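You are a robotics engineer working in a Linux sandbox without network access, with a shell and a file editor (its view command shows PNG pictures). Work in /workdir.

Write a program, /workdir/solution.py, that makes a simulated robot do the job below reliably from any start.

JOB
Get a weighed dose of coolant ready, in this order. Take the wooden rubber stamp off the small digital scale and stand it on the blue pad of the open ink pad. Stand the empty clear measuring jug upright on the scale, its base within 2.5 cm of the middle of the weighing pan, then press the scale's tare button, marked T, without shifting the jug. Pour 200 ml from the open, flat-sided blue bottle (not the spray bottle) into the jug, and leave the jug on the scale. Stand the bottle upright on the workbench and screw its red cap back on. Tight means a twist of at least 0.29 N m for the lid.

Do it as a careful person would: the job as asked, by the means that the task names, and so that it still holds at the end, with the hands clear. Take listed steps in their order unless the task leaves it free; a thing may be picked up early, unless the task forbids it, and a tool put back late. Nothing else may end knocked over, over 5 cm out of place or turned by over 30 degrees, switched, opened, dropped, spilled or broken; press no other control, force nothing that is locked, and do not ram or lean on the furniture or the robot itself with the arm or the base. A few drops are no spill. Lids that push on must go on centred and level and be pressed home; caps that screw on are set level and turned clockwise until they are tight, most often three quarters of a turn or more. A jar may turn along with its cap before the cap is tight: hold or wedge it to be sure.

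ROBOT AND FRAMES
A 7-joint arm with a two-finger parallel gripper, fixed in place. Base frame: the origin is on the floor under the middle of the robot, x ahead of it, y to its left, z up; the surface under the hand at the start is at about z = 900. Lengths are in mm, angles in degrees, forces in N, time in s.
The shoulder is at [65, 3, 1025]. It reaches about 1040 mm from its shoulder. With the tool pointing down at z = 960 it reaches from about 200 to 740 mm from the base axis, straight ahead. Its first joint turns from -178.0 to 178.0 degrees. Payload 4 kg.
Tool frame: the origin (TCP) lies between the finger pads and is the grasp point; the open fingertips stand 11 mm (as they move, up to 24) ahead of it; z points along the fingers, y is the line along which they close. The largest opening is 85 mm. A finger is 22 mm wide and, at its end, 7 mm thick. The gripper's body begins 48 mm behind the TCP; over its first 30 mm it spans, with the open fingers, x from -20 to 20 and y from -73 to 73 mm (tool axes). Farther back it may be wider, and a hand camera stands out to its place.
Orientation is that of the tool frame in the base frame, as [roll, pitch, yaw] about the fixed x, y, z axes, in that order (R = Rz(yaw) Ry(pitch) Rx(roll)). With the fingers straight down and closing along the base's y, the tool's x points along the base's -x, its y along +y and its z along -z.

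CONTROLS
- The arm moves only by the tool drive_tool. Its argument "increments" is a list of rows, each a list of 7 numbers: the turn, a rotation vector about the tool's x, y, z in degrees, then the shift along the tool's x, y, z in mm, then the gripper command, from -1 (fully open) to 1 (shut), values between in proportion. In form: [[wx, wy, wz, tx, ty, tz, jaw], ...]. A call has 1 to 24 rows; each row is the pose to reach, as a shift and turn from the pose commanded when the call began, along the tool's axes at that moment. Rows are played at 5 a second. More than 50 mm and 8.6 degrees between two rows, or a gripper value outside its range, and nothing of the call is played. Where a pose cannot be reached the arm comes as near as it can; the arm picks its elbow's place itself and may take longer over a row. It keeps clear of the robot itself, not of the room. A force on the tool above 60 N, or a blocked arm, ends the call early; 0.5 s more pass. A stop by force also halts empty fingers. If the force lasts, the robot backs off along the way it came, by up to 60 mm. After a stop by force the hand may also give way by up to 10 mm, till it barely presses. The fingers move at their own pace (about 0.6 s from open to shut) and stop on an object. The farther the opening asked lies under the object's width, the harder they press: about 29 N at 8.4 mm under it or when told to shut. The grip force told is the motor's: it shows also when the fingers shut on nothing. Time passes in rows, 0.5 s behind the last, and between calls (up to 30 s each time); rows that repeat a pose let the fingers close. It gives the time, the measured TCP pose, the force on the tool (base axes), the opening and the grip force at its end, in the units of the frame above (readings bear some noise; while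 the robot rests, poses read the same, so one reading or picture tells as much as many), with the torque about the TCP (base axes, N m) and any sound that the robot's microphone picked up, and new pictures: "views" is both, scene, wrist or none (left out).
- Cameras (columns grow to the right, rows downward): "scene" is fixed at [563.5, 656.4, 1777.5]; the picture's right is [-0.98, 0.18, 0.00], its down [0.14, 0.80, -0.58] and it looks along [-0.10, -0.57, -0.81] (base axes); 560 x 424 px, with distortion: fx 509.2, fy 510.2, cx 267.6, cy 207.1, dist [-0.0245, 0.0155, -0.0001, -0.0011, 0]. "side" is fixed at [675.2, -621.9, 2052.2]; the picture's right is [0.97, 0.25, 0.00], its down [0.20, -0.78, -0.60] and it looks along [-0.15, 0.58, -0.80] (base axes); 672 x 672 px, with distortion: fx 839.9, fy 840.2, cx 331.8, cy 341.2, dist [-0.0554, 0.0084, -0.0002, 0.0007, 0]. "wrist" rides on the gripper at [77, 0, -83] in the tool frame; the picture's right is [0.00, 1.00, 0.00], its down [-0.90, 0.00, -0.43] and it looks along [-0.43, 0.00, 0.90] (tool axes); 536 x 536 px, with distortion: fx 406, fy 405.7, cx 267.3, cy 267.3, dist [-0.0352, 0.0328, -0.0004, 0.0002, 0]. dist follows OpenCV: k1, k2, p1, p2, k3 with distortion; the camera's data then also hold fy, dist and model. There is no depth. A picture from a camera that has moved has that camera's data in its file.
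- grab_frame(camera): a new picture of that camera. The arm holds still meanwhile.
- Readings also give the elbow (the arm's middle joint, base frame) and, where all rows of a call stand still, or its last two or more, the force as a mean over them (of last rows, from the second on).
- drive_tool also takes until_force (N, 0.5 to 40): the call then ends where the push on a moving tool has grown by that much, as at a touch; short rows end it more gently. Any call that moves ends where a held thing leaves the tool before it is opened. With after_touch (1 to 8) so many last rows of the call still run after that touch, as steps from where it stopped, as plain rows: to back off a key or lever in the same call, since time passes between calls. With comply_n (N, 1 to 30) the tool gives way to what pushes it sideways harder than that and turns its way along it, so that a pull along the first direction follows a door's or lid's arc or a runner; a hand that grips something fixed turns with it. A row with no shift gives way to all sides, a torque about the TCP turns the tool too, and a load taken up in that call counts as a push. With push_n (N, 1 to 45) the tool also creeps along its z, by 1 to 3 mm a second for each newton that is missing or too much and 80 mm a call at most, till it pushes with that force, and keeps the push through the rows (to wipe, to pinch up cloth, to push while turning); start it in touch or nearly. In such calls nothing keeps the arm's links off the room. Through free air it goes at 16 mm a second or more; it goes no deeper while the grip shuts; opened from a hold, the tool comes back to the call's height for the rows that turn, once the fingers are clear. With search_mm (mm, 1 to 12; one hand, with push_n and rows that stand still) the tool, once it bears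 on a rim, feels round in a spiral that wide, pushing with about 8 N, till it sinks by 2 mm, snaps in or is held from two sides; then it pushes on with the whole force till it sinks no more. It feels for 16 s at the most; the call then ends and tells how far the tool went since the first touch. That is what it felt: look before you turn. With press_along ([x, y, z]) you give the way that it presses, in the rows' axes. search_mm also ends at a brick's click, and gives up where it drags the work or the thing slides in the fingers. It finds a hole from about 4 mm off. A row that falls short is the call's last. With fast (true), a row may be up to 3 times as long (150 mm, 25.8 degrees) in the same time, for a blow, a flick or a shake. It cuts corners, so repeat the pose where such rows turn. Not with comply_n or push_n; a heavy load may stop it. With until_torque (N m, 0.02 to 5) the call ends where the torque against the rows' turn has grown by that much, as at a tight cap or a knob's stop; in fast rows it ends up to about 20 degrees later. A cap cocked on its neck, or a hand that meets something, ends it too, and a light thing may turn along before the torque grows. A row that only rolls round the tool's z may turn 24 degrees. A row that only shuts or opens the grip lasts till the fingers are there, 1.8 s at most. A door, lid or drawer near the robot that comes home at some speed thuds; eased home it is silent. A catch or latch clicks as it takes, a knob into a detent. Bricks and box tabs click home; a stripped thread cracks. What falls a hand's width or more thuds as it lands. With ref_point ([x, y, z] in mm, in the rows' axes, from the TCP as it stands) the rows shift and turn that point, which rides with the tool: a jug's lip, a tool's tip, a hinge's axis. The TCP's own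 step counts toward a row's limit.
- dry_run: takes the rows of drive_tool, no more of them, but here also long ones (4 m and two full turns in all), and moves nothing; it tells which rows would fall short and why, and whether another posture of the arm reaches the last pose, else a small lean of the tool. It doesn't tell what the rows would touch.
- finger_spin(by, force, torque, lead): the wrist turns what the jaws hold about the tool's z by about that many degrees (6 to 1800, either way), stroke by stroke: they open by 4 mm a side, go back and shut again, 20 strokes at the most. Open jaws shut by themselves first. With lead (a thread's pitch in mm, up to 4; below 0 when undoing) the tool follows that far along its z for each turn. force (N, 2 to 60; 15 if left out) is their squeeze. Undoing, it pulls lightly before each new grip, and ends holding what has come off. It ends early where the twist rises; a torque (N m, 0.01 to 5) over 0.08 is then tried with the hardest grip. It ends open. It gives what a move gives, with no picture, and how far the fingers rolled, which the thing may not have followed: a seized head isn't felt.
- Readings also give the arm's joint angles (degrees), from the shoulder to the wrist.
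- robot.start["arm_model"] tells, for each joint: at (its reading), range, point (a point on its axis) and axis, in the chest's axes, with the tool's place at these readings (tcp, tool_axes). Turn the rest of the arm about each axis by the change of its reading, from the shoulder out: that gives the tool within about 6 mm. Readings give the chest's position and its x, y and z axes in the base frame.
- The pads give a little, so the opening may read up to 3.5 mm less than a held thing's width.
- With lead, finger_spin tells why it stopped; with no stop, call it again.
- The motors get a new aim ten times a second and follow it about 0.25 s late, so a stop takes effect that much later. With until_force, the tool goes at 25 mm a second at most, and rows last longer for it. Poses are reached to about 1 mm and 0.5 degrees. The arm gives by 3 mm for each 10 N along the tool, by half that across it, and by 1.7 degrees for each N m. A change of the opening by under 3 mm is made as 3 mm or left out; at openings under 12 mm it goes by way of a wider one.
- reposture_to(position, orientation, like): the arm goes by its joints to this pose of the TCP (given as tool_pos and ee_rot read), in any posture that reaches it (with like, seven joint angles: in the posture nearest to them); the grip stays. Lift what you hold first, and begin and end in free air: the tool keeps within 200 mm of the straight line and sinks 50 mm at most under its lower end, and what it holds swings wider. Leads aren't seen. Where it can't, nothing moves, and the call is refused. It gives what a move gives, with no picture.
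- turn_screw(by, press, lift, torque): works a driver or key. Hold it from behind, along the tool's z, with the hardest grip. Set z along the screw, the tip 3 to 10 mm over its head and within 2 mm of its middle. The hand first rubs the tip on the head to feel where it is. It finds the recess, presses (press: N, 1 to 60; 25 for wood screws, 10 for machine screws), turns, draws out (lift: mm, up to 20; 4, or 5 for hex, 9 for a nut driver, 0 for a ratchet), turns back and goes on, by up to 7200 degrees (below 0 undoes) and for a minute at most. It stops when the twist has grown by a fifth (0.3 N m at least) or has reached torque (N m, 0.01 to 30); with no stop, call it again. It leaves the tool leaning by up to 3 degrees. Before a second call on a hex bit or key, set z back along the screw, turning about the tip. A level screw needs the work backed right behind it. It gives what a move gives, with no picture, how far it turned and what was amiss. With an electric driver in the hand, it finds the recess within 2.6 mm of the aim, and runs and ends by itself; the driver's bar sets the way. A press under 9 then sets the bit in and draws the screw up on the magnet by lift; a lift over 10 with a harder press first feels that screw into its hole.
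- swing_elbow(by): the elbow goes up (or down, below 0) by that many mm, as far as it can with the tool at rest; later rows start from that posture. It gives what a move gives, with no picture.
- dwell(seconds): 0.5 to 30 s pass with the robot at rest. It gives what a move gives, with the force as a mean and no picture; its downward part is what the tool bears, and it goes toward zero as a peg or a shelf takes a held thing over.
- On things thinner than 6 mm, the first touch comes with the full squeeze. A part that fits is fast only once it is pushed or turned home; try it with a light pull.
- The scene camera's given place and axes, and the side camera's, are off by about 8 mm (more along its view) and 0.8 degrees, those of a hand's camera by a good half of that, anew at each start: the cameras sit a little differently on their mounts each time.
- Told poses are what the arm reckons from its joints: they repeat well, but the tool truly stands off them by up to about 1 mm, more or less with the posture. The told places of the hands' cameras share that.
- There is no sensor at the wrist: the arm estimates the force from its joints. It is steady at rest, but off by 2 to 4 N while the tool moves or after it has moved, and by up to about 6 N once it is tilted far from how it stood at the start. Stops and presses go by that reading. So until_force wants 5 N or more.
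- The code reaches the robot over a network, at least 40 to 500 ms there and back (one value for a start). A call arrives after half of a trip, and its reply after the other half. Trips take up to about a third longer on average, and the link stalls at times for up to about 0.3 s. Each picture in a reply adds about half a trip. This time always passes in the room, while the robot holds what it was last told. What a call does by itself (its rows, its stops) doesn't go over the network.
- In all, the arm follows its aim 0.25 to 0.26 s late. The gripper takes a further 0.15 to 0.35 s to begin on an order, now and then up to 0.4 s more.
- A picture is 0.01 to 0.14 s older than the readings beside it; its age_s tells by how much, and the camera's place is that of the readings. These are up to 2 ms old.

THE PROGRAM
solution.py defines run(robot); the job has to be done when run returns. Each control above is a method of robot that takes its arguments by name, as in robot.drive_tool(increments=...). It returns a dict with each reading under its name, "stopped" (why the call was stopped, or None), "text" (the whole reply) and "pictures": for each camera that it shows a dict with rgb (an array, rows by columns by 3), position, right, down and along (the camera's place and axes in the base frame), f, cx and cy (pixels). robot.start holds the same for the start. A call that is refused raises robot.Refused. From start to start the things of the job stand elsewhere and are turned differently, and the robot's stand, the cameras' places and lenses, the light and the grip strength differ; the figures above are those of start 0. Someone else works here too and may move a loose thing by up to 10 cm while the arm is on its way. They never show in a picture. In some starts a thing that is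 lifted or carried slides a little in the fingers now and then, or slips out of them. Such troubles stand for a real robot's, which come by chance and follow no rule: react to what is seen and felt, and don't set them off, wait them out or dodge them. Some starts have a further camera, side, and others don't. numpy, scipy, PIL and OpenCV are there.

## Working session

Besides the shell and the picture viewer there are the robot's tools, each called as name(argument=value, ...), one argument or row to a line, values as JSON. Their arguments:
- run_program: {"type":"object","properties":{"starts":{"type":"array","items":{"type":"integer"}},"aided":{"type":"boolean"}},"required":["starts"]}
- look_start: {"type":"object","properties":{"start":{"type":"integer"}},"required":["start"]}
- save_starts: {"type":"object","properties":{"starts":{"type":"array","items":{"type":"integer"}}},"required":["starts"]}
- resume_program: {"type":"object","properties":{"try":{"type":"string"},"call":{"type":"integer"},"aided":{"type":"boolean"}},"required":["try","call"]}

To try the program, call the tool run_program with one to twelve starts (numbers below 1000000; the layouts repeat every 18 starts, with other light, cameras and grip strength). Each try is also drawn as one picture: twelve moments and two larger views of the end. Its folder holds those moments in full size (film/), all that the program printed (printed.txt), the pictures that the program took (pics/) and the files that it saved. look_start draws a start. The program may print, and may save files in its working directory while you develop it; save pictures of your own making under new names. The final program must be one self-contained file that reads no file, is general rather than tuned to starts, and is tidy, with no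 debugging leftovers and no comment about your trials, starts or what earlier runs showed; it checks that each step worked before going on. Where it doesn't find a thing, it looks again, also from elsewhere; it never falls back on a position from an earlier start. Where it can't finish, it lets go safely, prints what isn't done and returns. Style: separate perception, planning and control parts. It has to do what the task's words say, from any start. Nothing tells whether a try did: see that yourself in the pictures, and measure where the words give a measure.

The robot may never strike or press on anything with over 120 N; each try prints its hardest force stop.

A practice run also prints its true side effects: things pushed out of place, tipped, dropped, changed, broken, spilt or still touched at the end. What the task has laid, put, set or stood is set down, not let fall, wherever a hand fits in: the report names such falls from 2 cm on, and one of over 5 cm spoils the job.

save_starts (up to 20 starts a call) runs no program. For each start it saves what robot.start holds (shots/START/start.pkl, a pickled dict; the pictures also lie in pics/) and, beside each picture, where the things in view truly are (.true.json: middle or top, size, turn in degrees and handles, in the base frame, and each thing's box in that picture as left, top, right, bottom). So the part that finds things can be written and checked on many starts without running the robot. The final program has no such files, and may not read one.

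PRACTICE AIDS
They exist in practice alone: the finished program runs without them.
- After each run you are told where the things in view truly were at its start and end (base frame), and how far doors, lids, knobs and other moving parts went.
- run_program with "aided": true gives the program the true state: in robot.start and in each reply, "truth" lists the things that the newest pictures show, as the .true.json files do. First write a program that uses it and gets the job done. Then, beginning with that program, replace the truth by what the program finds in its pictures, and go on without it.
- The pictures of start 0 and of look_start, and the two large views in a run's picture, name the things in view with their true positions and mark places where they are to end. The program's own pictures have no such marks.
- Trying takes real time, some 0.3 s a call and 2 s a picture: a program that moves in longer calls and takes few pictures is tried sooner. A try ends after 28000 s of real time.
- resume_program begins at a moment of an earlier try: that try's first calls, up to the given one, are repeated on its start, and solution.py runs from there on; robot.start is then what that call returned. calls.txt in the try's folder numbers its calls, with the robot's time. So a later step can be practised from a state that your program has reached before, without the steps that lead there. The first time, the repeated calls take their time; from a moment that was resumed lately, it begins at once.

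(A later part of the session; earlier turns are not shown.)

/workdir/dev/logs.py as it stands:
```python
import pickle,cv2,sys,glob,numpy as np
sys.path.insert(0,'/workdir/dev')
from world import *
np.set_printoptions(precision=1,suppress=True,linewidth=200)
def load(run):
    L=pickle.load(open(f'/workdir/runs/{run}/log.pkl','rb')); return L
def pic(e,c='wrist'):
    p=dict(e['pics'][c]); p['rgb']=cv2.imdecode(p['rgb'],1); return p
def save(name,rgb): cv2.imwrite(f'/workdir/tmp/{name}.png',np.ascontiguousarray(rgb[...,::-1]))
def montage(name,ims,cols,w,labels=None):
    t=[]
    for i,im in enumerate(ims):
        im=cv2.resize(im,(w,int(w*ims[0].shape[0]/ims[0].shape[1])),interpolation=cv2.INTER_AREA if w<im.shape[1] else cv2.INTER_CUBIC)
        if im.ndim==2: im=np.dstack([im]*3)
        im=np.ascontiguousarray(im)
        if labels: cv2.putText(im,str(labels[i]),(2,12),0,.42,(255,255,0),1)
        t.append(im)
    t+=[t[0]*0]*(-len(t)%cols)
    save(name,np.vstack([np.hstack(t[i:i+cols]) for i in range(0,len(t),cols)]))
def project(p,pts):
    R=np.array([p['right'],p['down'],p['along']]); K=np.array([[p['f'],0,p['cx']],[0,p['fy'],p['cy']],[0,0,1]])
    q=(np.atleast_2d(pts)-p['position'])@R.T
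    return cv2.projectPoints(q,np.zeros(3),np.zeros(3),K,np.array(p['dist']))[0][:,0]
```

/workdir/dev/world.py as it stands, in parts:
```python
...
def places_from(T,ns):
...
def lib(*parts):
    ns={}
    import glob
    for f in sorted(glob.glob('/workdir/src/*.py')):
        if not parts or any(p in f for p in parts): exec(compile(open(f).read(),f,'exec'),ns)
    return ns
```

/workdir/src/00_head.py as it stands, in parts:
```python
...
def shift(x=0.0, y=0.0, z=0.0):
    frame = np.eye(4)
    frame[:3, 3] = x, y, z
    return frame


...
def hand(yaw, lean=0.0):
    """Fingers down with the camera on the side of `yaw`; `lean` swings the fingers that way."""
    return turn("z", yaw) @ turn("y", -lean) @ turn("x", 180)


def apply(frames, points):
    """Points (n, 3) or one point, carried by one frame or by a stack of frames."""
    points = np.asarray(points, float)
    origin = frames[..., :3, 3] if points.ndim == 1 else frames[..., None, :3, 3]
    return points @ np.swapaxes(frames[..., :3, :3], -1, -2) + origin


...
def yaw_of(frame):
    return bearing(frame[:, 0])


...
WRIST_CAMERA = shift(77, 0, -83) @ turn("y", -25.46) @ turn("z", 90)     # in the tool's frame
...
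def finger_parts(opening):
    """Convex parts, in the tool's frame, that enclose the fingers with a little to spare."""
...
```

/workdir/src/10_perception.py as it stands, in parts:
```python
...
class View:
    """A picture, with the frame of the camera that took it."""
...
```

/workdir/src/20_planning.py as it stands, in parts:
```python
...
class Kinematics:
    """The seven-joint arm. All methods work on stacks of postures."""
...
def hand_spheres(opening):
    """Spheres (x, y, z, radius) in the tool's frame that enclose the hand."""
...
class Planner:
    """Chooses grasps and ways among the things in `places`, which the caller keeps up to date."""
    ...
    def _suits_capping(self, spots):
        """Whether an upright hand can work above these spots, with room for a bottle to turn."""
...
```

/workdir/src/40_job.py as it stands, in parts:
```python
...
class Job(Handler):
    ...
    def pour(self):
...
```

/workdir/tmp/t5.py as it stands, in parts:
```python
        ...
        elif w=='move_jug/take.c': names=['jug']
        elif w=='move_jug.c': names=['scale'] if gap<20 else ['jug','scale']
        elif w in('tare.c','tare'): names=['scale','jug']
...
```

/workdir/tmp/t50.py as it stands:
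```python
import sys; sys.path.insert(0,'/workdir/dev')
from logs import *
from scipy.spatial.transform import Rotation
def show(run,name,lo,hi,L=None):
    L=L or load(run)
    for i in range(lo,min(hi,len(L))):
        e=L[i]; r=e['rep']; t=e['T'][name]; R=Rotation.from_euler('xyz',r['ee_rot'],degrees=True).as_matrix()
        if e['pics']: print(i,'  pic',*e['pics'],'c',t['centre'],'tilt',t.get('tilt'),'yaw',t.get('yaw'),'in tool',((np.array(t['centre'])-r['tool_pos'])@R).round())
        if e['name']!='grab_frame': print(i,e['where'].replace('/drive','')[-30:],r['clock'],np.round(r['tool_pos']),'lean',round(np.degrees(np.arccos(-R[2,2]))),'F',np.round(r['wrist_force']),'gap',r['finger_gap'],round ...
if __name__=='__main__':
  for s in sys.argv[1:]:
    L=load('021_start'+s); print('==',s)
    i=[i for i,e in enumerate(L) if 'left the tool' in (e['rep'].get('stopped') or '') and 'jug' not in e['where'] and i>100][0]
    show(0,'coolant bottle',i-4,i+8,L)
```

View /workdir/tmp/m.png

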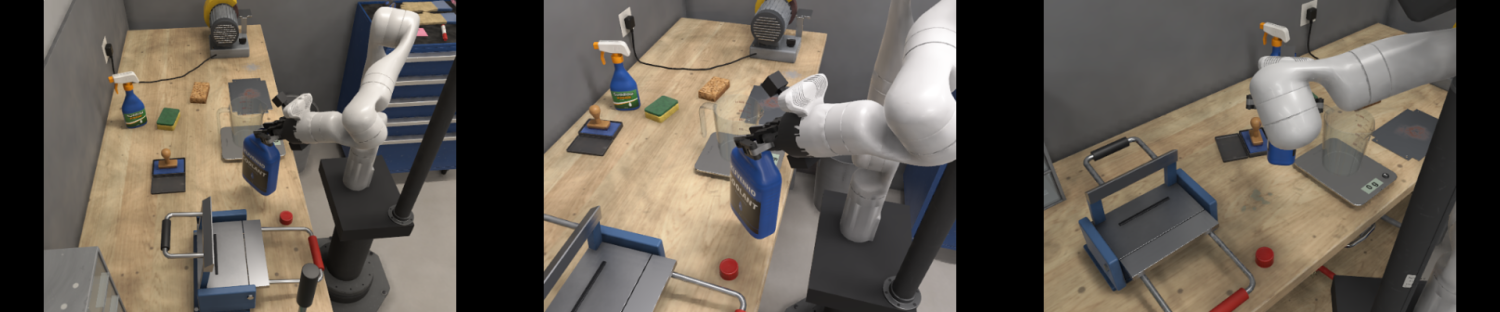

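```bash
cd /workdir; cat > tmp/t51.py <<'E'
import sys; sys.path.insert(0,'/workdir/tmp')
from t50 import *
ims=[]
for s in (20,36,37,39,43,45):
    L=load(f'021_start{s}'); print('==',s)
    I=[i for i,e in enumerate(L) if e['where'].startswith('move_jug/restand')]
    g=[i for i in I if L[i]['where'].endswith('take/feel/drive')][0]
    show(0,'measuring jug',g,I[-1]+2,L)
    if s in(20,39,43): ims+=[pic(L[g-1])['rgb'],pic(next(e for e in L[g:] if 'wrist' in e['pics']))['rgb']]
montage('m',ims,6,270)
E
python tmp/t51.py | tr -d "[]" | sed 's/move_jug.//; s/restand.//; s/transfer.//' | cut -c1-130; grep -h -B1 "miss [0-9][0-9][0-9]\|miss [4-9][0-9]\|REFUSED" runs/021_start39/trace.txt runs/021_start41/trace.txt | cut -c1-250 | sed 's/F\[.*gap//' | head -24
```

```text
== 20
43 jug/take/feel 110.8  737. -337.  990. lean 60 F  2. -2.  2. gap 29.6 0 
44 /take/grip/hold_still 112.3  737. -337.  990. lean 60 F  2. -1.  3. gap 0.0 34 
45 recover/wait 113.5  737. -337.  990. lean 60 F  2. -2.  3. gap 0.0 34 
== 36
46 jug/take/feel 126.0 830. 302. 986. lean 75 F 0. 3. 1. gap 30.4 0 
47 /take/grip/hold_still 128.3 830. 302. 987. lean 75 F 0. 2. 2. gap 9.2 28 
48 jug/take/move 129.9 829. 303. 996. lean 75 F  1.  3. -1. gap 9.2 28 
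49 /advance/move 131.9 861. 247. 997. lean 75 F  0.  3. -0. gap 0.0 20  row 6: the held thing left the tool; th
50 recover/wait 133.3 862. 247. 997. lean 75 F  0.  3. -0. gap 0.0 20 
== 37
45 jug/take/feel 120.1 710. 138. 992. lean 46 F 1. 1. 2. gap 30.5 0 
46 /take/grip/hold_still 121.5 710. 138. 992. lean 45 F 1. 2. 2. gap 0.0 19 
47 recover/wait 122.7 710. 138. 992. lean 45 F 1. 2. 2. gap 0.0 20 
== 39
44 jug/take/feel 115.6 712. 351. 993. lean 45 F  0. -0. -2. gap 30.4 0 
45 /take/grip/hold_still 117.2 713. 351. 994. lean 45 F  1. -1. -2. gap 10.1 30 
46 jug/take/move 118.7  713.  351. 1047. lean 45 F  0. -0. -4. gap 10.1 31 
47 /advance/move 119.9  673.  352. 1049. lean 45 F -0.  0. -3. gap 10.1 31 
48 /advance/move 121.0  673.  352. 1027. lean 45 F -3. -0. -3. gap 10.1 30 
49 set_down/move 121.8  673.  352. 1027. lean 45 F -2. -2. -3. gap 10.1 31 
50 set_down/feel 125.8 673. 352. 993. lean 45 F -0. -2. -1. gap 10.1 31  row 16: the force on the tool changed b
51 t_down/release/grip/hold_still 127.2 673. 352. 993. lean 45 F -0. -1. -3. gap 30.4 0 
52 withdraw/move 129.0  667.  296. 1050. lean 45 F -0.  0. -2. gap 30.4 0 
53   pic wrist c 590.0, 375.0, 972.0 tilt 0 yaw -9.0 in tool  -5. -84. 105.
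54 ate/visit/travel/follow/repose 134.6  523.  323. 1272. lean 22 F -1.  2. -2. gap 30.4 0 
== 43
46 jug/take/feel 120.8 730. 496. 988. lean 75 F  0. -3. -1. gap 29.9 0 
47 /take/grip/hold_still 122.5 730. 496. 988. lean 75 F  0. -3. -2. gap 8.6 43 
48 jug/take/move 123.9 731. 495. 996. lean 75 F -1. -2. -2. gap 8.6 43 
49 /advance/move 125.9 764. 469. 998. lean 75 F -0. -3. -2. gap 8.3 43 
50 /advance/move 128.1  764.  469. 1043. lean 75 F -2. -6. -3. gap 8.3 43 
51 /advance/move 130.5  671.  340. 1043. lean 75 F -1. -3. -3. gap 8.3 43 
52 /advance/move 131.8  672.  339. 1022. lean 75 F -0. -3. -1. gap 8.3 43 
53 set_down/move 132.7  672.  340. 1022. lean 75 F -1. -3. -2. gap 8.3 43 
54 set_down/feel 136.9 672. 340. 988. lean 76 F  1. -5.  0. gap 7.9 42  row 17: the force on the tool changed b
55 t_down/release/grip/hold_still 138.4 672. 341. 988. lean 75 F -0. -4. -1. gap 29.9 0 
56 withdraw/move 139.9  618.  284. 1008. lean 75 F -2. -5. -2. gap 29.9 0 
57   pic wrist c 622.0, 407.0, 972.0 tilt 0 yaw -31.0 in tool -11. -82.  97.
58 ate/visit/travel/follow/repose 143.9  466.  426. 1088. lean 69 F -1. -5. -3. gap 29.9 0 
== 45
45 jug/take/feel 128.9 373. 780. 987. lean 75 F 0. 2. 2. gap 30.2 0 
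46 /take/grip/hold_still 130.5 373. 779. 988. lean 75 F -1.  3.  2. gap 10.8 22 
47 jug/take/move 131.7 373. 780. 994. lean 75 F -1.  3. -2. gap 10.1 22 
48 /advance/move 133.9 406. 740. 998. lean 75 F  0.  2. -1. gap 10.1 21 
49 /advance/move 136.1  408.  739. 1042. lean 75 F -1.  3. -1. gap 10.1 22 
50 /advance/move 137.8  476.  708. 1042. lean 75 F -2.  4.  1. gap 0.0 17  row 5: the held thing left the tool; th
51 recover/wait 139.2  476.  708. 1043. lean 75 F -2.  3.  1. gap 0.0 18 
183 pour/follow/repose 399.6 repost p[456.6, 85.1, 1350.4]  57.2/30.9 q[61, -21, 18, 88, 38, 67, -29]  miss 2
184 pour/follow/repose 408.6 repost p[413.8, -145.3, 1439.3]  57.2/30.6 q[15, -18, 66, 90, -66, 79, 109]  miss 67
--
211 pour/follow/repose 474.6 repost p[444.3, -111.0, 1519.3]  57.2/30.4 q[39, -18, 22, 60, 34, 75, -32]  miss 3
REFUSED reposture_to it found no way there; nothing moved [ 48. -52.  24.  72.  17.  75.   8.]
--
238 pour/take/come_up/travel/follow/repose 534.5 repost p[346.8, 547.9, 1413.6]  85.1/0.0 q[44, 11, -4, 59, -37, 58, 39]  miss 3
REFUSED reposture_to it found no way there; nothing moved [ 59.  10.  -1.  72. -65.  13.  52.]
--
249 pour/follow/repose 560.1 repost p[627.2, 341.9, 1285.5]  57.2/30.6 q[66, 10, 31, 103, -45, -19, 60]  miss 3
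REFUSED reposture_to it found no way there; nothing moved [ 29. -16.  51. 106. -48.  31.  85.]
--
12 survey/visit/travel/follow/repose 29.8 repost p[260.7, 268.9, 1438.5]  85.2/0.0 q[44, -5, -13, 44, 6, 106, 11]  miss 0
REFUSED reposture_to it found no way there; nothing moved [ 17. -18. -10.  56.  12. 113.  19.]
13 survey/visit/travel/follow/repose/move/drive 33.0 drive_ p[262.7, 62.2, 1406.0]  85.2/0.0 q[32, -17, -6, 56, 18, 115, 12] 
REFUSED reposture_to it found no way there; nothing moved [-25. -23.   0.  82.   0.  99.   0.]
--
## locate bottle moved 2 error [-1.3  0.4  0. ] tilt 0
REFUSED reposture_to it found no way there; nothing moved [-39. -14.  11.  92.  54.  27. -38.]
--
197 recover/go_back/repose 418.8 repost p[340.1, -377.2, 1212.5]  57.1/35.2 q[-23, -8, 1, 118, 77, 49, -89]  miss 1
REFUSED reposture_to it found no way there; nothing moved [-66. -14.   8. 121.  94.   7. -80.]
198 recover/go_back/repose/move/drive 422.6 drive_ p[159.4, -486.1, 1247.5]  57.1/35.1 q[-28, -19, 33, 122, 94, 22, -76] 
REFUSED reposture_to it found no way there; nothing moved [-108.  -20.   14.  125.  111.  -34.  -71.]
```

View /workdir/tmp/m.png

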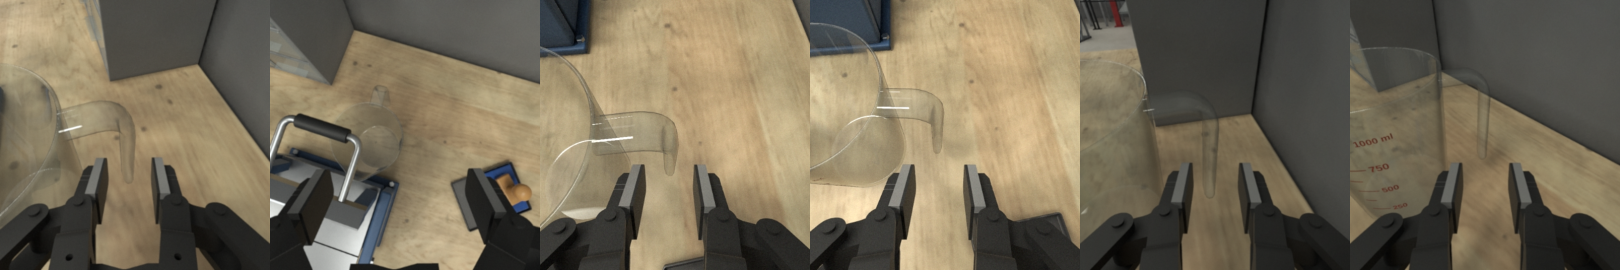

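```bash
cd /workdir; cat > tmp/t52.py <<'E'
import sys; sys.path.insert(0,'/workdir/dev')
from logs import *
ns=lib(); globals().update({k:v for k,v in ns.items() if k not in('load',)}); np.set_printoptions(precision=0)
def pts(op):
    out=[]
    for p in finger_parts(op):
        for a,b in itertools.combinations(p,2): out.append(np.linspace(a,b,8))
    return np.vstack(out)
def clear(skew,lean,h,op=30,off=3,depth=11):
    g=shift(94+off,0,h)@hand(90-skew,lean)@shift(z=-depth); p=apply(g,pts(op)); p=p[p[:,2]<150]
    s=hand_spheres(op); c=apply(g,s[:,:3])
    return (norm(p[:,:2],axis=1)-np.interp(p[:,2],[0,145],[50,59.5])).min()
for h in (50,85):
  for lean in (45,60,70,80,88): print(h,lean,np.array([clear(s,lean,h) for s in (-5,0,5,10,14,18,22)]))
L=load('021_start43'); e=L[45]; v=View(pic(e)); print(e['where'])
im=cv2.resize(pic(e)['rgb'],None,fx=2,fy=2); P=places_from(e['T'],ns); print(e['places']['jug'][:3,3],yaw_of(e['places']['jug']),P['jug'][:3,3],yaw_of(P['jug']))
for p in finger_parts(30): cv2.polylines(im,[cv2.convexHull(np.int32(2*v.project(apply(v.told@inv(WRIST_CAMERA),p))))],True,(255,255,0))
save('m',im[200:,100:900])
E
python tmp/t52.py
```

```text
50 45 [  0.  -5. -10. -16. -20. -24. -27.]
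50 60 [  7.   3.  -1.  -6. -11. -16. -21.]
50 70 [ 11.   7.   3.  -2.  -7. -11. -16.]
50 80 [ 14.  10.   5.   1.  -3.  -8. -13.]
50 88 [ 17.  12.   7.   3.  -1.  -6. -11.]
85 45 [ -2.  -7. -12. -16. -19. -23. -27.]
85 60 [  5.   1.  -4.  -9. -13. -18. -23.]
85 70 [  9.   4.   0.  -5.  -9. -14. -19.]
85 80 [ 12.   7.   3.  -2.  -6. -10. -15.]
85 88 [ 15.  10.   5.   0.  -4.  -8. -13.]
move_jug/restand/transfer/take/come_up/confirm/look
[638. 515. 900.] 0.8372535073602563 [636. 515. 900.] 0.0
```

View /workdir/tmp/m.png

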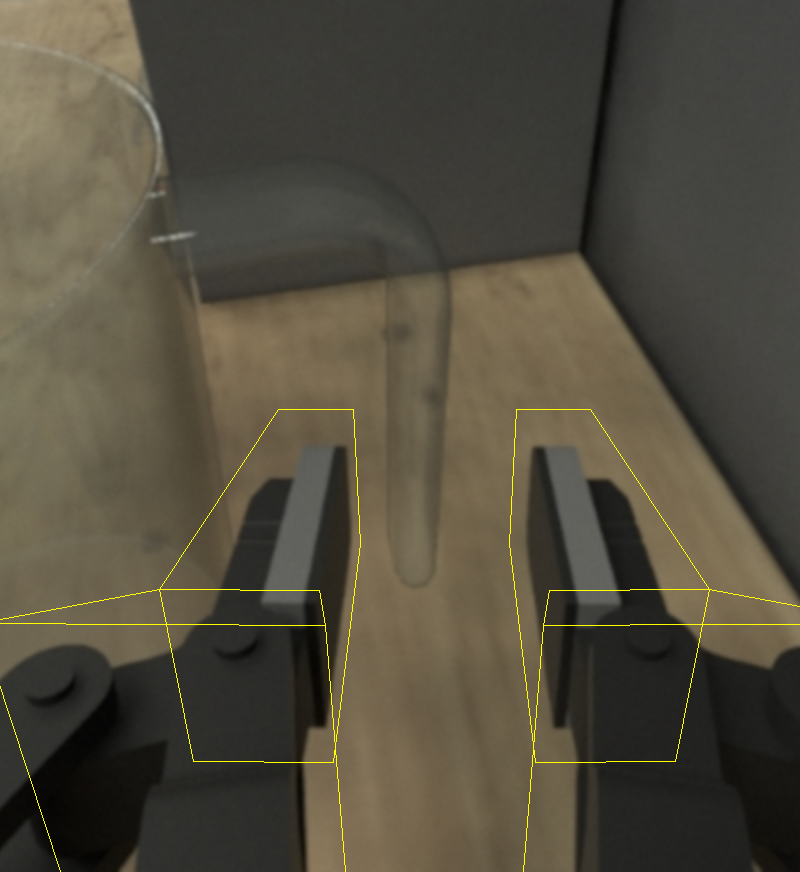

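```bash
cd /workdir; cat > tmp/t53.py <<'E'
import sys,time; sys.path.insert(0,'/workdir/dev')
from logs import *
ns=lib(); globals().update({k:v for k,v in ns.items() if k not in('load',)}); np.set_printoptions(precision=0)
for s in (39,45):
    L=load(f'021_start{s}')
    I=[i for i,e in enumerate(L) if e['where']=='pour/restand/transfer/confirm/look']; print(s,I,[(L[i]['rep']['clock'],L[i+1]['where'][:14],L[i+1]['rep']['clock']) for i in I])
    e=L[I[0]+1]; P=dict(e['places']); K=Kinematics([0,0,1025]); pl=Planner(K,P); q=np.array(e['rep']['joint angles']); r=pl.route
    def route(a,b,*x):
        y=r(a,b,*x); print('   route',a,b,y and len(y)); return y
    pl.route=route
    print(L[I[0]]['places']['bottle'][:2,3],yaw_of(L[I[0]]['places']['bottle']),P['bottle'][:2,3],yaw_of(P['bottle']),pl._suits_capping(P['bottle'][None,:3,3]))
    for _ in range(3): print(pl.pour(q) is not None)
E
python tmp/t53.py
```

```text
39 [100] [(207.7, 'pour/take/come', 212.2)]
[416. 362.] 0.0 [418. 360.] -0.47568715329586175 [ True]
   route [  88.   24.    5.  118.   89.   78. -142.] [ 81. -61.  63. 119.  12.  52.  56.] 3
   route [ 52.  19.   3.  56.   6.  96. -34.] [  86.    8.    0.   98.   60.   78. -102.] 1
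True
   route [  88.   24.    5.  118.   89.   78. -142.] [ 81. -61.  63. 119.  12.  52.  56.] 3
   route [ 52.  19.   3.  56.   6.  96. -34.] [  86.    8.    0.   98.   60.   78. -102.] 1
True
   route [  88.   24.    5.  118.   89.   78. -142.] [ 81. -61.  63. 119.  12.  52.  56.] 3
   route [ 52.  19.   3.  56.   6.  96. -34.] [  86.    8.    0.   98.   60.   78. -102.] 1
True
45 [107, 121] [(250.2, 'pour/restand/t', 254.8), (274.9, 'pour/take/come', 277.4)]
[289. 362.] 0.0 [288. 364.] 7.610994452733788 [ True]
False
False
False
```

```bash
cd /workdir; cat > tmp/t54.py <<'E'
import sys,re,glob,numpy as np
for f in sorted(glob.glob('/workdir/runs/0*/trace.txt')):
    if f.split('/')[-2]<sys.argv[1]: continue
    out=[]; z0=None
    for l in open(f):
        m=re.match(r'(\d+) (\S+) ([\d.]+) \S+ p\[(.*?)\]',l)
        if not m: continue
        w=m[2]; z=float(m[4].split(',')[2])
        if w.endswith('take/grip/hold_still'): z0=z; name='neck' if 'pour/restand' in w else 'hand' if 'restand' in w else w.split('/')[0][-4:]
        if 'left the tool' in l and z0: out.append(name+':OUT'); z0=None
        if 'release/grip' in w and z0:
            d=z-z0-{'tamp':-4,'_jug':18}.get(name,0)
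            if abs(d-1)>4: out.append(f'{name}:{d:.0f}')
            z0=None
    if out: print(f.split('/')[-2],*out)
E
python tmp/t54.py 015; ls -d runs/01[5-9]* runs/02* | wc -l
```

```text
019_start14 pour:10
019_start15 _jug:9 _jug:-15 pour:15
019_start19 pour:8
019_start2 pour:12
019_start21 neck:OUT neck:8 pour:7 p_on:OUT
019_start8 _jug:-18
019_start9 pour:6
020_start24 pour:23
020_start27 tamp:7
020_start29 p_on:OUT
020_start31 neck:17
020_start33 pour:12
021_start20 pour:15 pour:14 pour:OUT pour:10
021_start36 hand:OUT pour:11 pour:6 pour:9 pour:OUT
021_start37 pour:6 pour:6 pour:OUT
021_start41 pour:20 pour:8
021_start45 hand:OUT neck:18 pour:7 pour:11 pour:OUT
36
```

```bash
cd /workdir && ls && wc -l src/*.py dev/*.py && cat dev/build.sh dev/quick.py dev/x2.py dev/watch.py
```

```text
dev
pics
runs
shots
solution.py
src
start0
tmp
   156 src/00_head.py
   449 src/10_perception.py
    64 src/15_display.py
   561 src/20_planning.py
   116 src/30_control.py
    65 src/35_doser.py
   418 src/40_job.py
    43 dev/ba.py
    48 dev/base0.py
    27 dev/cam0.py
    13 dev/crop.py
     8 dev/e1.py
    23 dev/e2.py
    28 dev/e3.py
    21 dev/e4.py
    17 dev/e5.py
    13 dev/e6.py
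    19 dev/extra1.py
    81 dev/fake.py
    41 dev/kin0.py
    23 dev/logs.py
    16 dev/mont.py
    26 dev/ovl.py
     7 dev/quick.py
    21 dev/rand.py
    50 dev/rec.py
     8 dev/snaps.py
    40 dev/stub.py
     5 dev/sub.py
    13 dev/summ.py
    30 dev/tplan.py
    24 dev/truth.py
    52 dev/watch.py
    12 dev/weigh.py
    27 dev/world.py
    14 dev/x1.py
    15 dev/x2.py
  2594 total
#!/bin/bash
# usage: build.sh [dev parts...]
cd /workdir; cat src/*.py > solution.py
for p in "$@"; do cat dev/$p.py >> solution.py; done
python -m py_compile solution.py && wc -l solution.py; rm -rf __pycache__


# ---------------------------------------------------------------- dev: no liquid
def _dry(self):
    for _ in range(3): self._tip(3)
    return -1
Doser.pour=_dry


# ---------------------------------------------------------------- dev: force the handle grasp once
_js=Planner.jug_to_scale; _tr=Planner.transfer; _S={}
def _jug(self,q): return _js(self,q) if _S.get('done') else None
def _transfer(self,name,options,opening,width,*a,**k):
    if width==HANDLE_WIDTH:
        want=[0,5,10,14,14,14][int(REC.start['tool_pos'][0]*10)%6]
        options=[(c+10*abs(90-abs(yaw_of(g))-want),g,e) for c,g,e in options]
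    p=_tr(self,name,options,opening,width,*a,**k)
    if width==HANDLE_WIDTH:
        _S['done']=1
        if p: _say('handle skew',round(90-abs(yaw_of(p.grip))),'lean',round(180-tilt_of(p.grip)),'goal',p.way[-1][:2,3],round(yaw_of(p.way[-1])))
    return p
Planner.jug_to_scale=_jug; Planner.transfer=_transfer


# ---------------------------------------------------------------- dev: compare with the truth, log extras
_N=dict(stamp='rubber stamp',jug='measuring jug',bottle='coolant bottle',cap='lid',pad='ink',scale='bench scale pan')
def _true(name):
    t=REC.T.get(_N[name])
    if t is None: return np.full(3,np.nan)
    if 'top' in t: return np.array([*t['top'][:2],900.])
    p=np.array([*t['centre'][:2],t['foot_top_z'][0]])
    return p-14*turn('z',t.get('yaw',0))[:3,0] if name=='jug' else p
def _say(*a): print('   ',round(REC.last['clock']),*a); print('##',*a,file=REC.f)
def _wrap(cls,name):
    def deco(f):
        old=getattr(cls,name)
        def _w(self,*a,**k): return f(self,lambda:old(self,*a,**k),*a)
        setattr(cls,name,_w)
    return deco
@_wrap(Job,'survey')
def _(self,go):
    go(); _say('survey',{n:round(float(norm(f[:3,3]-_true(n))),1) if n in _N else apply(inv(self.places['scale']),f[:3,3])[:2].round().tolist() for n,f in self.places.items()},'mount',self.eyes.mount[:3,3])
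@_wrap(Handler,'confirm')
def _(self,go,*names):
    try: go()
    finally: print('## confirm',{n:round(float(norm(self.places[n][:3,3]-_true(n))),1) for n in {*names,*self.doubtful}},self.doubtful or '',file=REC.f)
@_wrap(Handler,'locate')
def _(self,go,name):
    old=self.places.get(name,np.eye(4))
    try: go()
    finally: new=self.places.get(name,np.eye(4)); _say('locate',name,'moved',round(apart(old,new)[0]),'error',new[:3,3]-_true(name),'tilt',REC.T.get(_N[name],{}).get('tilt'))
@_wrap(Doser,'_tip')
def _(self,go,tilt):
    n=len(REC.log)
    try: go()
    finally: _D.append(f"{self.arm.clock%100:.1f}:{self.tilt:.1f}({REC.T.get('coolant bottle',{}).get('tilt','')})={self.grams}"+'*'*(len(REC.log)-n-1))
@_wrap(Doser,'pour')
def _(self,go):
    global _D; _D=[]
    try: return go()
    finally: print('##',*_D,file=REC.f); _say('squeeze',self.arm.squeeze,'onset',next((d[5:] for d in _D if d.rstrip('*')[-2:]!='=0'),None),'last',*[d.split('=')[1] for d in _D[-7:]],'fallbacks',sum('*' in d for d in _D),'of',len(_D))

def _rel(job):
    job.arm.picture('wrist'); return (REC.T['lid']['yaw']-REC.T['coolant bottle']['yaw']) if 'lid' in REC.T else 0
_TW=[]
@_wrap(Job,'twist')
def _(self,go,*a):
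    r=_rel(self) if not _TW else _TW[0]
    if not _TW: _TW.append(r)
    q=self.arm.joints[6]; ok=go(); _TW.append(f"{(r-_rel(self))%360:.0f}{'+' if ok else '-'}({q-self.arm.joints[6]:.0f})"); return ok
@_wrap(Job,'tighten_cap')
def _(self,go):
    try: go()
    finally: _say('dabs',sum('seat_cap/feel' in e['where'] for e in REC.log),'turns',*_TW[1:])
```

```bash
cd /workdir && cat src/40_job.py
```

```text
class Handler:
    """Looks for things and handles them, keeping track of where they are and of the way back."""

    LOOSE = ("scale", "pad", "stamp", "jug", "bottle", "cap")

    def __init__(self, robot):
        self.kinematics = Kinematics(robot.start["chest position"])
        self.arm = Arm(robot, self.kinematics)
        self.eyes = Eyes()
        self.cameras = [name for name in ("wrist", "side", "scene") if name in robot.start["pictures"]]
        self.places = {}            # the frame of each thing, as last seen
        self.doubtful = set()       # things that may not be there any more
        self.vouched = set()        # things that were doubted, but had not moved
        self.planner = Planner(self.kinematics, self.places)
        self.held = None            # the name of the thing in the hand, and the plan that took it
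        self.grams = 0              # the scale's last reading
        self.way_back = []          # actions that, last one first, put things back and free the hand

    # ---- moving

    def travel(self, posture):
        spheres, ignore = hand_spheres(self.arm.gap), ()
        if self.held:
            name, plan = self.held
            spheres, ignore = laden_spheres(name, plan.grip, plan.width), (name,)
        all_known = self.places.keys() - self.doubtful >= set(self.LOOSE)
        floor = OVER_CLUTTER if all_known else OVER_THINGS if self.places else OVER_ALL
        route = self.planner.route(self.arm.joints, posture, spheres, ignore, floor=floor)
        self.follow(need(route, "the arm has no free way"))

    def follow(self, route):
        for stop in route:
            if self.held:
                self.way_back.append(partial(self.arm.repose, self.arm.joints))
            self.arm.repose(stop)
            self.check_hold()

    def advance(self, *keys, pace=0.8):
        for key in keys:
            self.mark(pace)
            self.arm.move(key, pace=pace)
            self.check_hold()

    def mark(self, pace=1.0):
        self.way_back.append(partial(self.arm.move, self.arm.tool, pace=pace))

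    def go_back(self):
        while self.way_back:
            self.way_back.pop()()
            self.check_hold()

    # ---- looking

    def look(self):
        load = []
        if self.held:
            name, plan = self.held
            load = [apply(inv(plan.grip), part * [1.15, 1.15, 1.03]) for part in LOOKS[name].body if name != "jug"]
        return self.eyes.hand_view(self.arm.picture("wrist"), self.arm.gap, load)

    def look_round(self):
        """Pictures of the whole bench from above."""
        headings = np.linspace(-68, 60, 5)
        reach = min(6 * self.planner.leeway, 12) * self.planner.chance.uniform(-0.5, 1)
        here = self.kinematics.bearing_to(self.arm.tool[:3, 3])
        self.travel(self.kinematics.overview(np.clip(here, headings[0], headings[-1])))
        self.arm.grip(OPEN)
        pictures = []
        for heading in headings[::-1] if here > 0 else headings:
            self.arm.repose(self.kinematics.overview(heading, reach))
            pictures.append(self.arm.picture("wrist"))
        return pictures

    def visit(self, name, frame, distance, swing):
        """Bring the hand's camera to a view of a thing at this frame, if there is such a view."""
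        point = apply(frame, LOOKS[name].probes.mean(0) / 2)
        posture = self.planner.viewpoint(point, self.arm.joints, distance, swing, (name, "stamp", "scale"))
        if posture is not None:
            self.travel(posture)
            self.arm.grip(OPEN)

    def standing_loose(self):
        """The loose things that are not in the hand. A capped bottle goes by its cap."""
        apart_from = [self.held and self.held[0], cap_is_on_neck(self.places) and "bottle"]
        return [name for name in self.LOOSE if name not in apart_from]

    def confirm(self, *names, slack=12.0):
        """Check in a new picture that these things are still in their places, and note just where."""
        view = self.look()
        others = [name for name in self.standing_loose() if name not in names]
        for name in [*names, *others]:
            old = self.places[name]
            found = self.eyes.fit(name, [view], old)
            if name in self.vouched and found is None:
                continue
            if name in others:
                if found is None and view.covers(old) and self.eyes.has_moved(name, view, self.places):
                    self.doubtful.add(name)
            elif found is None or apart(found, old)[0] > slack:
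                self.doubtful.add(name)
            else:
                self.places[name] = found
        self.settle_doubts()

    def settle_doubts(self):
        need(not self.doubtful, f"not where it was: the {', the '.join(sorted(self.doubtful))}")

    def outlooks(self, name):
        """Where a lost thing may be, and from which side to look: first about its old place."""
        if name in self.places:
            yield from ((self.places[name], swing) for swing in (0, 50, -50))
        views = [self.eyes.hand_view(picture, OPEN) for picture in self.look_round()]
        yield from itertools.product(self.eyes.hunches(name, views, self.places)[:3], (-25, 25))

    def locate(self, name):
        """Look for a thing until it is found."""
        for frame, swing in self.outlooks(name):
            self.visit(name, frame, 440, swing)
            found = self.eyes.find(name, [self.look()], self.places, frame[:3, 3], 180)
            if found is not None:
                unmoved = name in self.places and apart(found, self.places[name])[0] < 6
                (self.vouched.add if unmoved else self.vouched.discard)(name)
                self.doubtful.discard(name)
                self.places[name] = found
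                return
        raise Setback(f"the {name} is not to be seen")

    def weigh(self, likely=range(1000)):
        """The scale's reading, by the first camera that shows a likely one, or None."""
        for camera in self.cameras:
            if camera == "wrist":
                grams = Display.read(self.look(), self.places["scale"], 10)
            else:
                grams = Display.read(View(self.arm.picture(camera)), self.places["scale"], 36)
            if grams in likely:
                self.grams = grams
                return grams
        return None

    # ---- handling

    def come_up(self, plan, name, *beside):
        """Bring the hand before a thing, looking at two stops that all is still in its place."""
        self.arm.grip(plan.opening)
        self.travel(plan.posture)
        self.confirm(name, *beside)
        self.advance(self.places[name] @ plan.lead[1], pace=1.0)
        self.confirm(name, *beside)

    def check_hold(self):
        if self.held:
            name, plan = self.held
            need(abs(self.arm.gap - plan.width) < 4.2, f"the {name} is not in the fingers as it should be")

    def take(self, name, plan):
        """Grasp a thing and lift it to the first frame of its way."""
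        self.come_up(plan, name)
        self.vouched.discard(name)
        self.doubtful.add(name)
        for key in [*plan.lead[2:], plan.grip]:
            self.mark()
            need(not self.arm.feel(self.places[name] @ key, 9), f"the hand met something at the {name}")
        self.doubtful.discard(name)
        self.arm.grip(0)
        self.held = name, plan
        self.way_back.append(partial(self.set_down, self.arm.tool))
        self.check_hold()
        self.arm.move(shift(*self.arm.tool[:2, 3] - (plan.way[0] @ plan.grip)[:2, 3]) @ plan.way[0] @ plan.grip, pace=0.6)
        self.check_hold()

    def set_down(self, tool):
        """Lower the held thing till it stands, with the tool about at this frame, and let go."""
        height = self.arm.tool[2, 3] - tool[2, 3]
        if height > 3:
            self.arm.move(shift(z=min(36, height)) @ tool, pace=0.8)
            for force in (5, 7):
                self.arm.feel(shift(z=-14) @ tool, force, 2.5)
                if self.arm.tool[2, 3] < tool[2, 3] + 9:
                    break
        self.release()

    def release(self):
        self.arm.grip(self.held[1].opening)
        self.held = None

    def withdraw(self, distance=RETREAT):
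        self.way_back = []
        self.arm.move(self.arm.tool @ shift(z=-distance))

    def transfer(self, name, plan, onto=None):
        """Move a thing by a plan, and see where it stands then."""
        self.take(name, plan)
        self.advance(*(plan.way[1:-1] @ plan.grip))
        goal = plan.way[-1]
        if onto:
            on_it = inv(self.places[onto]) @ goal
            self.confirm(onto)
            goal = self.places[onto] @ on_it
        self.mark()
        self.set_down(goal @ plan.grip)
        self.places[name] = goal
        self.withdraw()
        self.confirm(name)

    def recover(self):
        """Put back what is held, and bring the hand into the open."""
        while self.way_back:
            try:
                if self.held:
                    name, plan = self.held
                    self.doubtful.add(name)
                    self.arm.wait(0.5)
                    if self.arm.gap < plan.width / 2:
                        self.places[name] = standing(ground(self.places, [self.arm.tool[:3, 3]])[0], 0)
                        self.held, self.way_back = None, [partial(self.arm.rise_to, self.arm.tool[2, 3] + 60)]
                self.go_back()
            except Exception as setback:
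                print(f"While backing off: {setback}.")


class Job(Handler):
    """The steps of the job. Each looks before it acts, checks its result and can be done anew."""

    def __init__(self, robot):
        super().__init__(robot)
        self.surveyed = self.tared = self.dosed = self.tight = self.inspected = False
        self.first_places = {}

    def open_steps(self):
        """The steps that remain, in their order, each with its purpose."""
        steps = [(self.surveyed, self.survey, "find the things"),
                 (self.surveyed and stamp_is_on_pad(self.places), self.move_stamp, "stand the stamp on the ink pad"),
                 (self.surveyed and jug_is_on_pan(self.places), self.move_jug, "stand the jug on the scale"),
                 (self.tared, self.tare, "tare the scale"),
                 (self.dosed, self.pour, "pour the dose and stand the bottle on the bench"),
                 (self.surveyed and cap_is_on_neck(self.places), self.put_cap_on, "screw the cap on"),
                 (self.tight, self.tighten_cap, "tighten the cap"),
                 (self.inspected, self.inspect, "check the result")]
        return [(step, purpose) for done, step, purpose in steps if not done]

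    def survey(self):
        pictures = self.look_round()
        self.eyes.calibrate(pictures)
        self.places.update(self.eyes.find_all())
        scale = need(self.places.get("scale"), "the scale is not to be seen")
        for offset, distance, swing in (((-40, 400), 480, 0), ((260, 80), 480, 0), ((), 400, -55), ((), 400, 55)):
            self.visit("scale", scale @ shift(*offset), distance, swing)
            pictures.append(self.arm.picture("wrist"))
        need(self.eyes.calibrate(pictures), "the hand's camera cannot be calibrated")
        self.places.update(self.eyes.find_all())
        for name in self.LOOSE:
            if name not in self.places:
                self.locate(name)
        self.first_places = dict(self.places)
        self.surveyed = True

    def move_stamp(self):
        self.transfer("stamp", need(self.planner.stamp_to_pad(self.arm.joints), "the pad is out of reach"), "pad")
        need(stamp_is_on_pad(self.places), "the stamp is not squarely on the pad")

    def restand(self, name, planning):
        """Move a thing to a bare spot of the bench where the hand gets at it better."""
        known = [self.first_places[other][:3, 3] for other in ("bottle", "jug")]
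        plan = planning(partial(self.eyes.bench.bare, known=known), self.arm.joints)
        self.transfer(name, need(plan, f"there is no room to take the {name}"))

    def move_jug(self):
        plan = self.planner.jug_to_scale(self.arm.joints)
        if plan is None:
            self.restand("jug", self.planner.restand_jug)
            plan = need(self.planner.jug_to_scale(self.arm.joints), "the jug is out of reach")
        self.transfer("jug", plan, "scale")
        self.tared = self.tared and self.grams > 2
        need(jug_is_on_pan(self.places), "the jug is not in the middle of the pan")

    def tare(self):
        plan = need(self.planner.press(self.arm.joints), "the tare button is out of reach")
        self.come_up(plan, "scale", "jug")
        self.mark()
        pressed = self.places["scale"] @ plan.grip @ shift(z=9)
        need(not self.arm.feel(pressed @ shift(z=-25), 9), "the hand met something over the button")
        need(self.arm.feel(pressed, 7 + 2 * self.planner.leeway, 2.5), "the fingers missed the button")
        self.go_back()
        self.arm.grip(OPEN)
        self.confirm("jug")
        need(self.weigh(range(2)), "the scale does not show zero")
        self.tared = True

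    def pour(self):
        pour = self.planner.pour(self.arm.joints)
        if pour is None:
            self.restand("bottle", self.planner.restand_bottle)
            pour = need(self.planner.pour(self.arm.joints), "there is no room to take the bottle")
        self.places["bottle"] = pour.bottle
        self.take("bottle", pour.plan)
        self.follow(pour.route)
        arc = PourArc(self.places["scale"], self.places["jug"], BODY_GRIP, pour.side)
        doser = Doser(self.arm, arc, pour.last_tilt, self.weigh, self.grams)
        self.way_back.append(partial(doser.swing_to, SAFE_TILT))
        for tilt in (SAFE_TILT, FIRST_TILT):
            doser.swing_to(tilt)
            self.watch_jug()
        print(f"The scale shows {doser.pour()} g.")
        self.dosed = True
        self.go_back()
        self.confirm("bottle")

    def watch_jug(self):
        """The held bottle hides the jug from the hand's camera, so the fixed ones must check on it."""
        pictures = [] if "jug" in self.vouched else [self.arm.picture(camera) for camera in self.cameras[1:]]
        if any(self.eyes.jug_has_moved(picture, self.places) for picture in pictures):
            self.doubtful.add("jug")
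        self.settle_doubts()

    def put_cap_on(self):
        if self.planner.capping_posture() is None:
            self.restand("bottle", self.planner.restand_bottle)
        self.take("cap", need(self.planner.lift_cap(self.arm.joints), "the cap is out of reach"))
        self.travel(need(self.planner.capping_posture(), "the neck is out of reach"))
        self.confirm("bottle")
        above = self.arm.tool[2, 3]
        self.seat_cap()
        self.held, self.places["cap"] = None, self.places["bottle"] @ shift(z=CAP_HOME)
        self.way_back = [partial(self.arm.rise_to, above), partial(self.arm.grip, OPEN)]
        self.twist(min(self.arm.joints[6] - self.kinematics.LOW[6], 275), 14, min(0.7 * self.arm.squeeze, 25), 2 * TIGHT)
        self.go_back()
        self.confirm("cap")

    def seat_cap(self):
        """Set the held cap on the neck, dabbing round the aim in a spiral till it sinks."""
        cap = self.eyes.held_cap(self.arm.picture("wrist"), self.arm.gap, self.held[1].grip)
        seat = shift(*apply(self.places["bottle"], (0, 0, CAP_SEAT)) - cap[:3, 3]) @ self.arm.tool
        self.mark()
        for dab in range(45):
            aim = shift(*0.75 * np.sqrt(dab) * turn("z", 137.5 * dab)[:3, 0]) @ seat
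            self.arm.move(shift(z=21) @ aim, pace=0.6)
            need(self.arm.feel(shift(z=-10) @ aim, 6, 2.0), "the cap missed the neck")
            self.check_hold()
            if self.arm.tool[2, 3] < seat[2, 3] + 6:
                return
        raise Setback("the cap does not go onto the neck")

    def twist(self, degrees, step, push, torque):
        """Turn clockwise under a push, and tell whether the twist grew to this torque."""
        self.arm.hold_still(4, push_n=float(push))
        self.arm.roll(degrees, step, push_n=float(push), until_torque=torque)
        reached = "torque" in (self.arm.stopped or "")
        self.arm.hold_still(3, push_n=2)
        return reached

    def tighten_cap(self):
        """Twist the cap by its top, where a hard push holds the bottle fast on the bench.

        The arm's sense of torque is rough, so it must feel the cap tight in three strokes running.
        """
        firm_strokes = 0
        for stroke in range(12):
            if stroke % 4 == 0:
                self.travel(need(self.planner.capping_posture("cap"), "the cap is out of reach"))
            self.confirm("cap")
            touch = shift(*self.places["cap"][:3, 3]) @ shift(z=CAP_HEIGHT + 24) @ hand(yaw_of(self.arm.tool))
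            self.way_back = [partial(self.arm.rise_to, self.arm.tool[2, 3]), partial(self.arm.grip, OPEN)]
            self.arm.grip(14)
            self.arm.move(shift(z=16) @ touch, pace=0.6)
            need(self.arm.feel(shift(z=-8) @ touch, 6, 2.0), "the fingers missed the cap")
            firm_strokes = firm_strokes + 1 if self.twist(50, 4, 45, TIGHT + 0.1) else 0
            self.go_back()
            if firm_strokes == 3:
                self.confirm("cap")
                self.tight = True
                return
        raise Setback("the cap does not get tight")

    def inspect(self):
        views = [self.eyes.hand_view(picture, OPEN) for picture in self.look_round()]
        for name in self.standing_loose():
            found = self.eyes.fit(name, views, self.places[name])
            if name not in self.vouched and (found is None or apart(found, self.places[name])[0] > 9):
                self.doubtful.add(name)
        self.settle_doubts()
        self.inspected = True

    def work(self):
        """Do the open steps, beginning anew after a setback, and return those that remain."""
        setbacks = Counter()
        while self.open_steps() and max(setbacks.values(), default=0) < 6:
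            try:
                for name in filter(self.doubtful.__contains__, self.LOOSE):
                    self.locate(name)
                self.open_steps()[0][0]()
                self.vouched.clear()
                self.planner.leeway = self.eyes.leeway = 0
            except Exception as setback:
                print(f"Setback: {setback}.")
                purpose = self.open_steps()[0][1]
                self.planner.leeway = self.eyes.leeway = setbacks[purpose]
                setbacks[purpose] += 1
                self.recover()
        return self.open_steps()


def stamp_is_on_pad(places):
    foot = apply(inv(places["pad"]) @ places["stamp"], slab(62, 32, 1, 0))
    return bool((np.abs(foot[:, :2]) < (47, 28)).all())


def jug_is_on_pan(places):
    return bool(norm((places["jug"] - places["scale"])[:2, 3]) < 15)


def cap_is_on_neck(places):
    return bool(places["cap"][2, 3] > BENCH + CAP_HOME / 2)


def run(robot):
    for _, purpose in Job(robot).work():
        print(f"Not done: {purpose}.")
```

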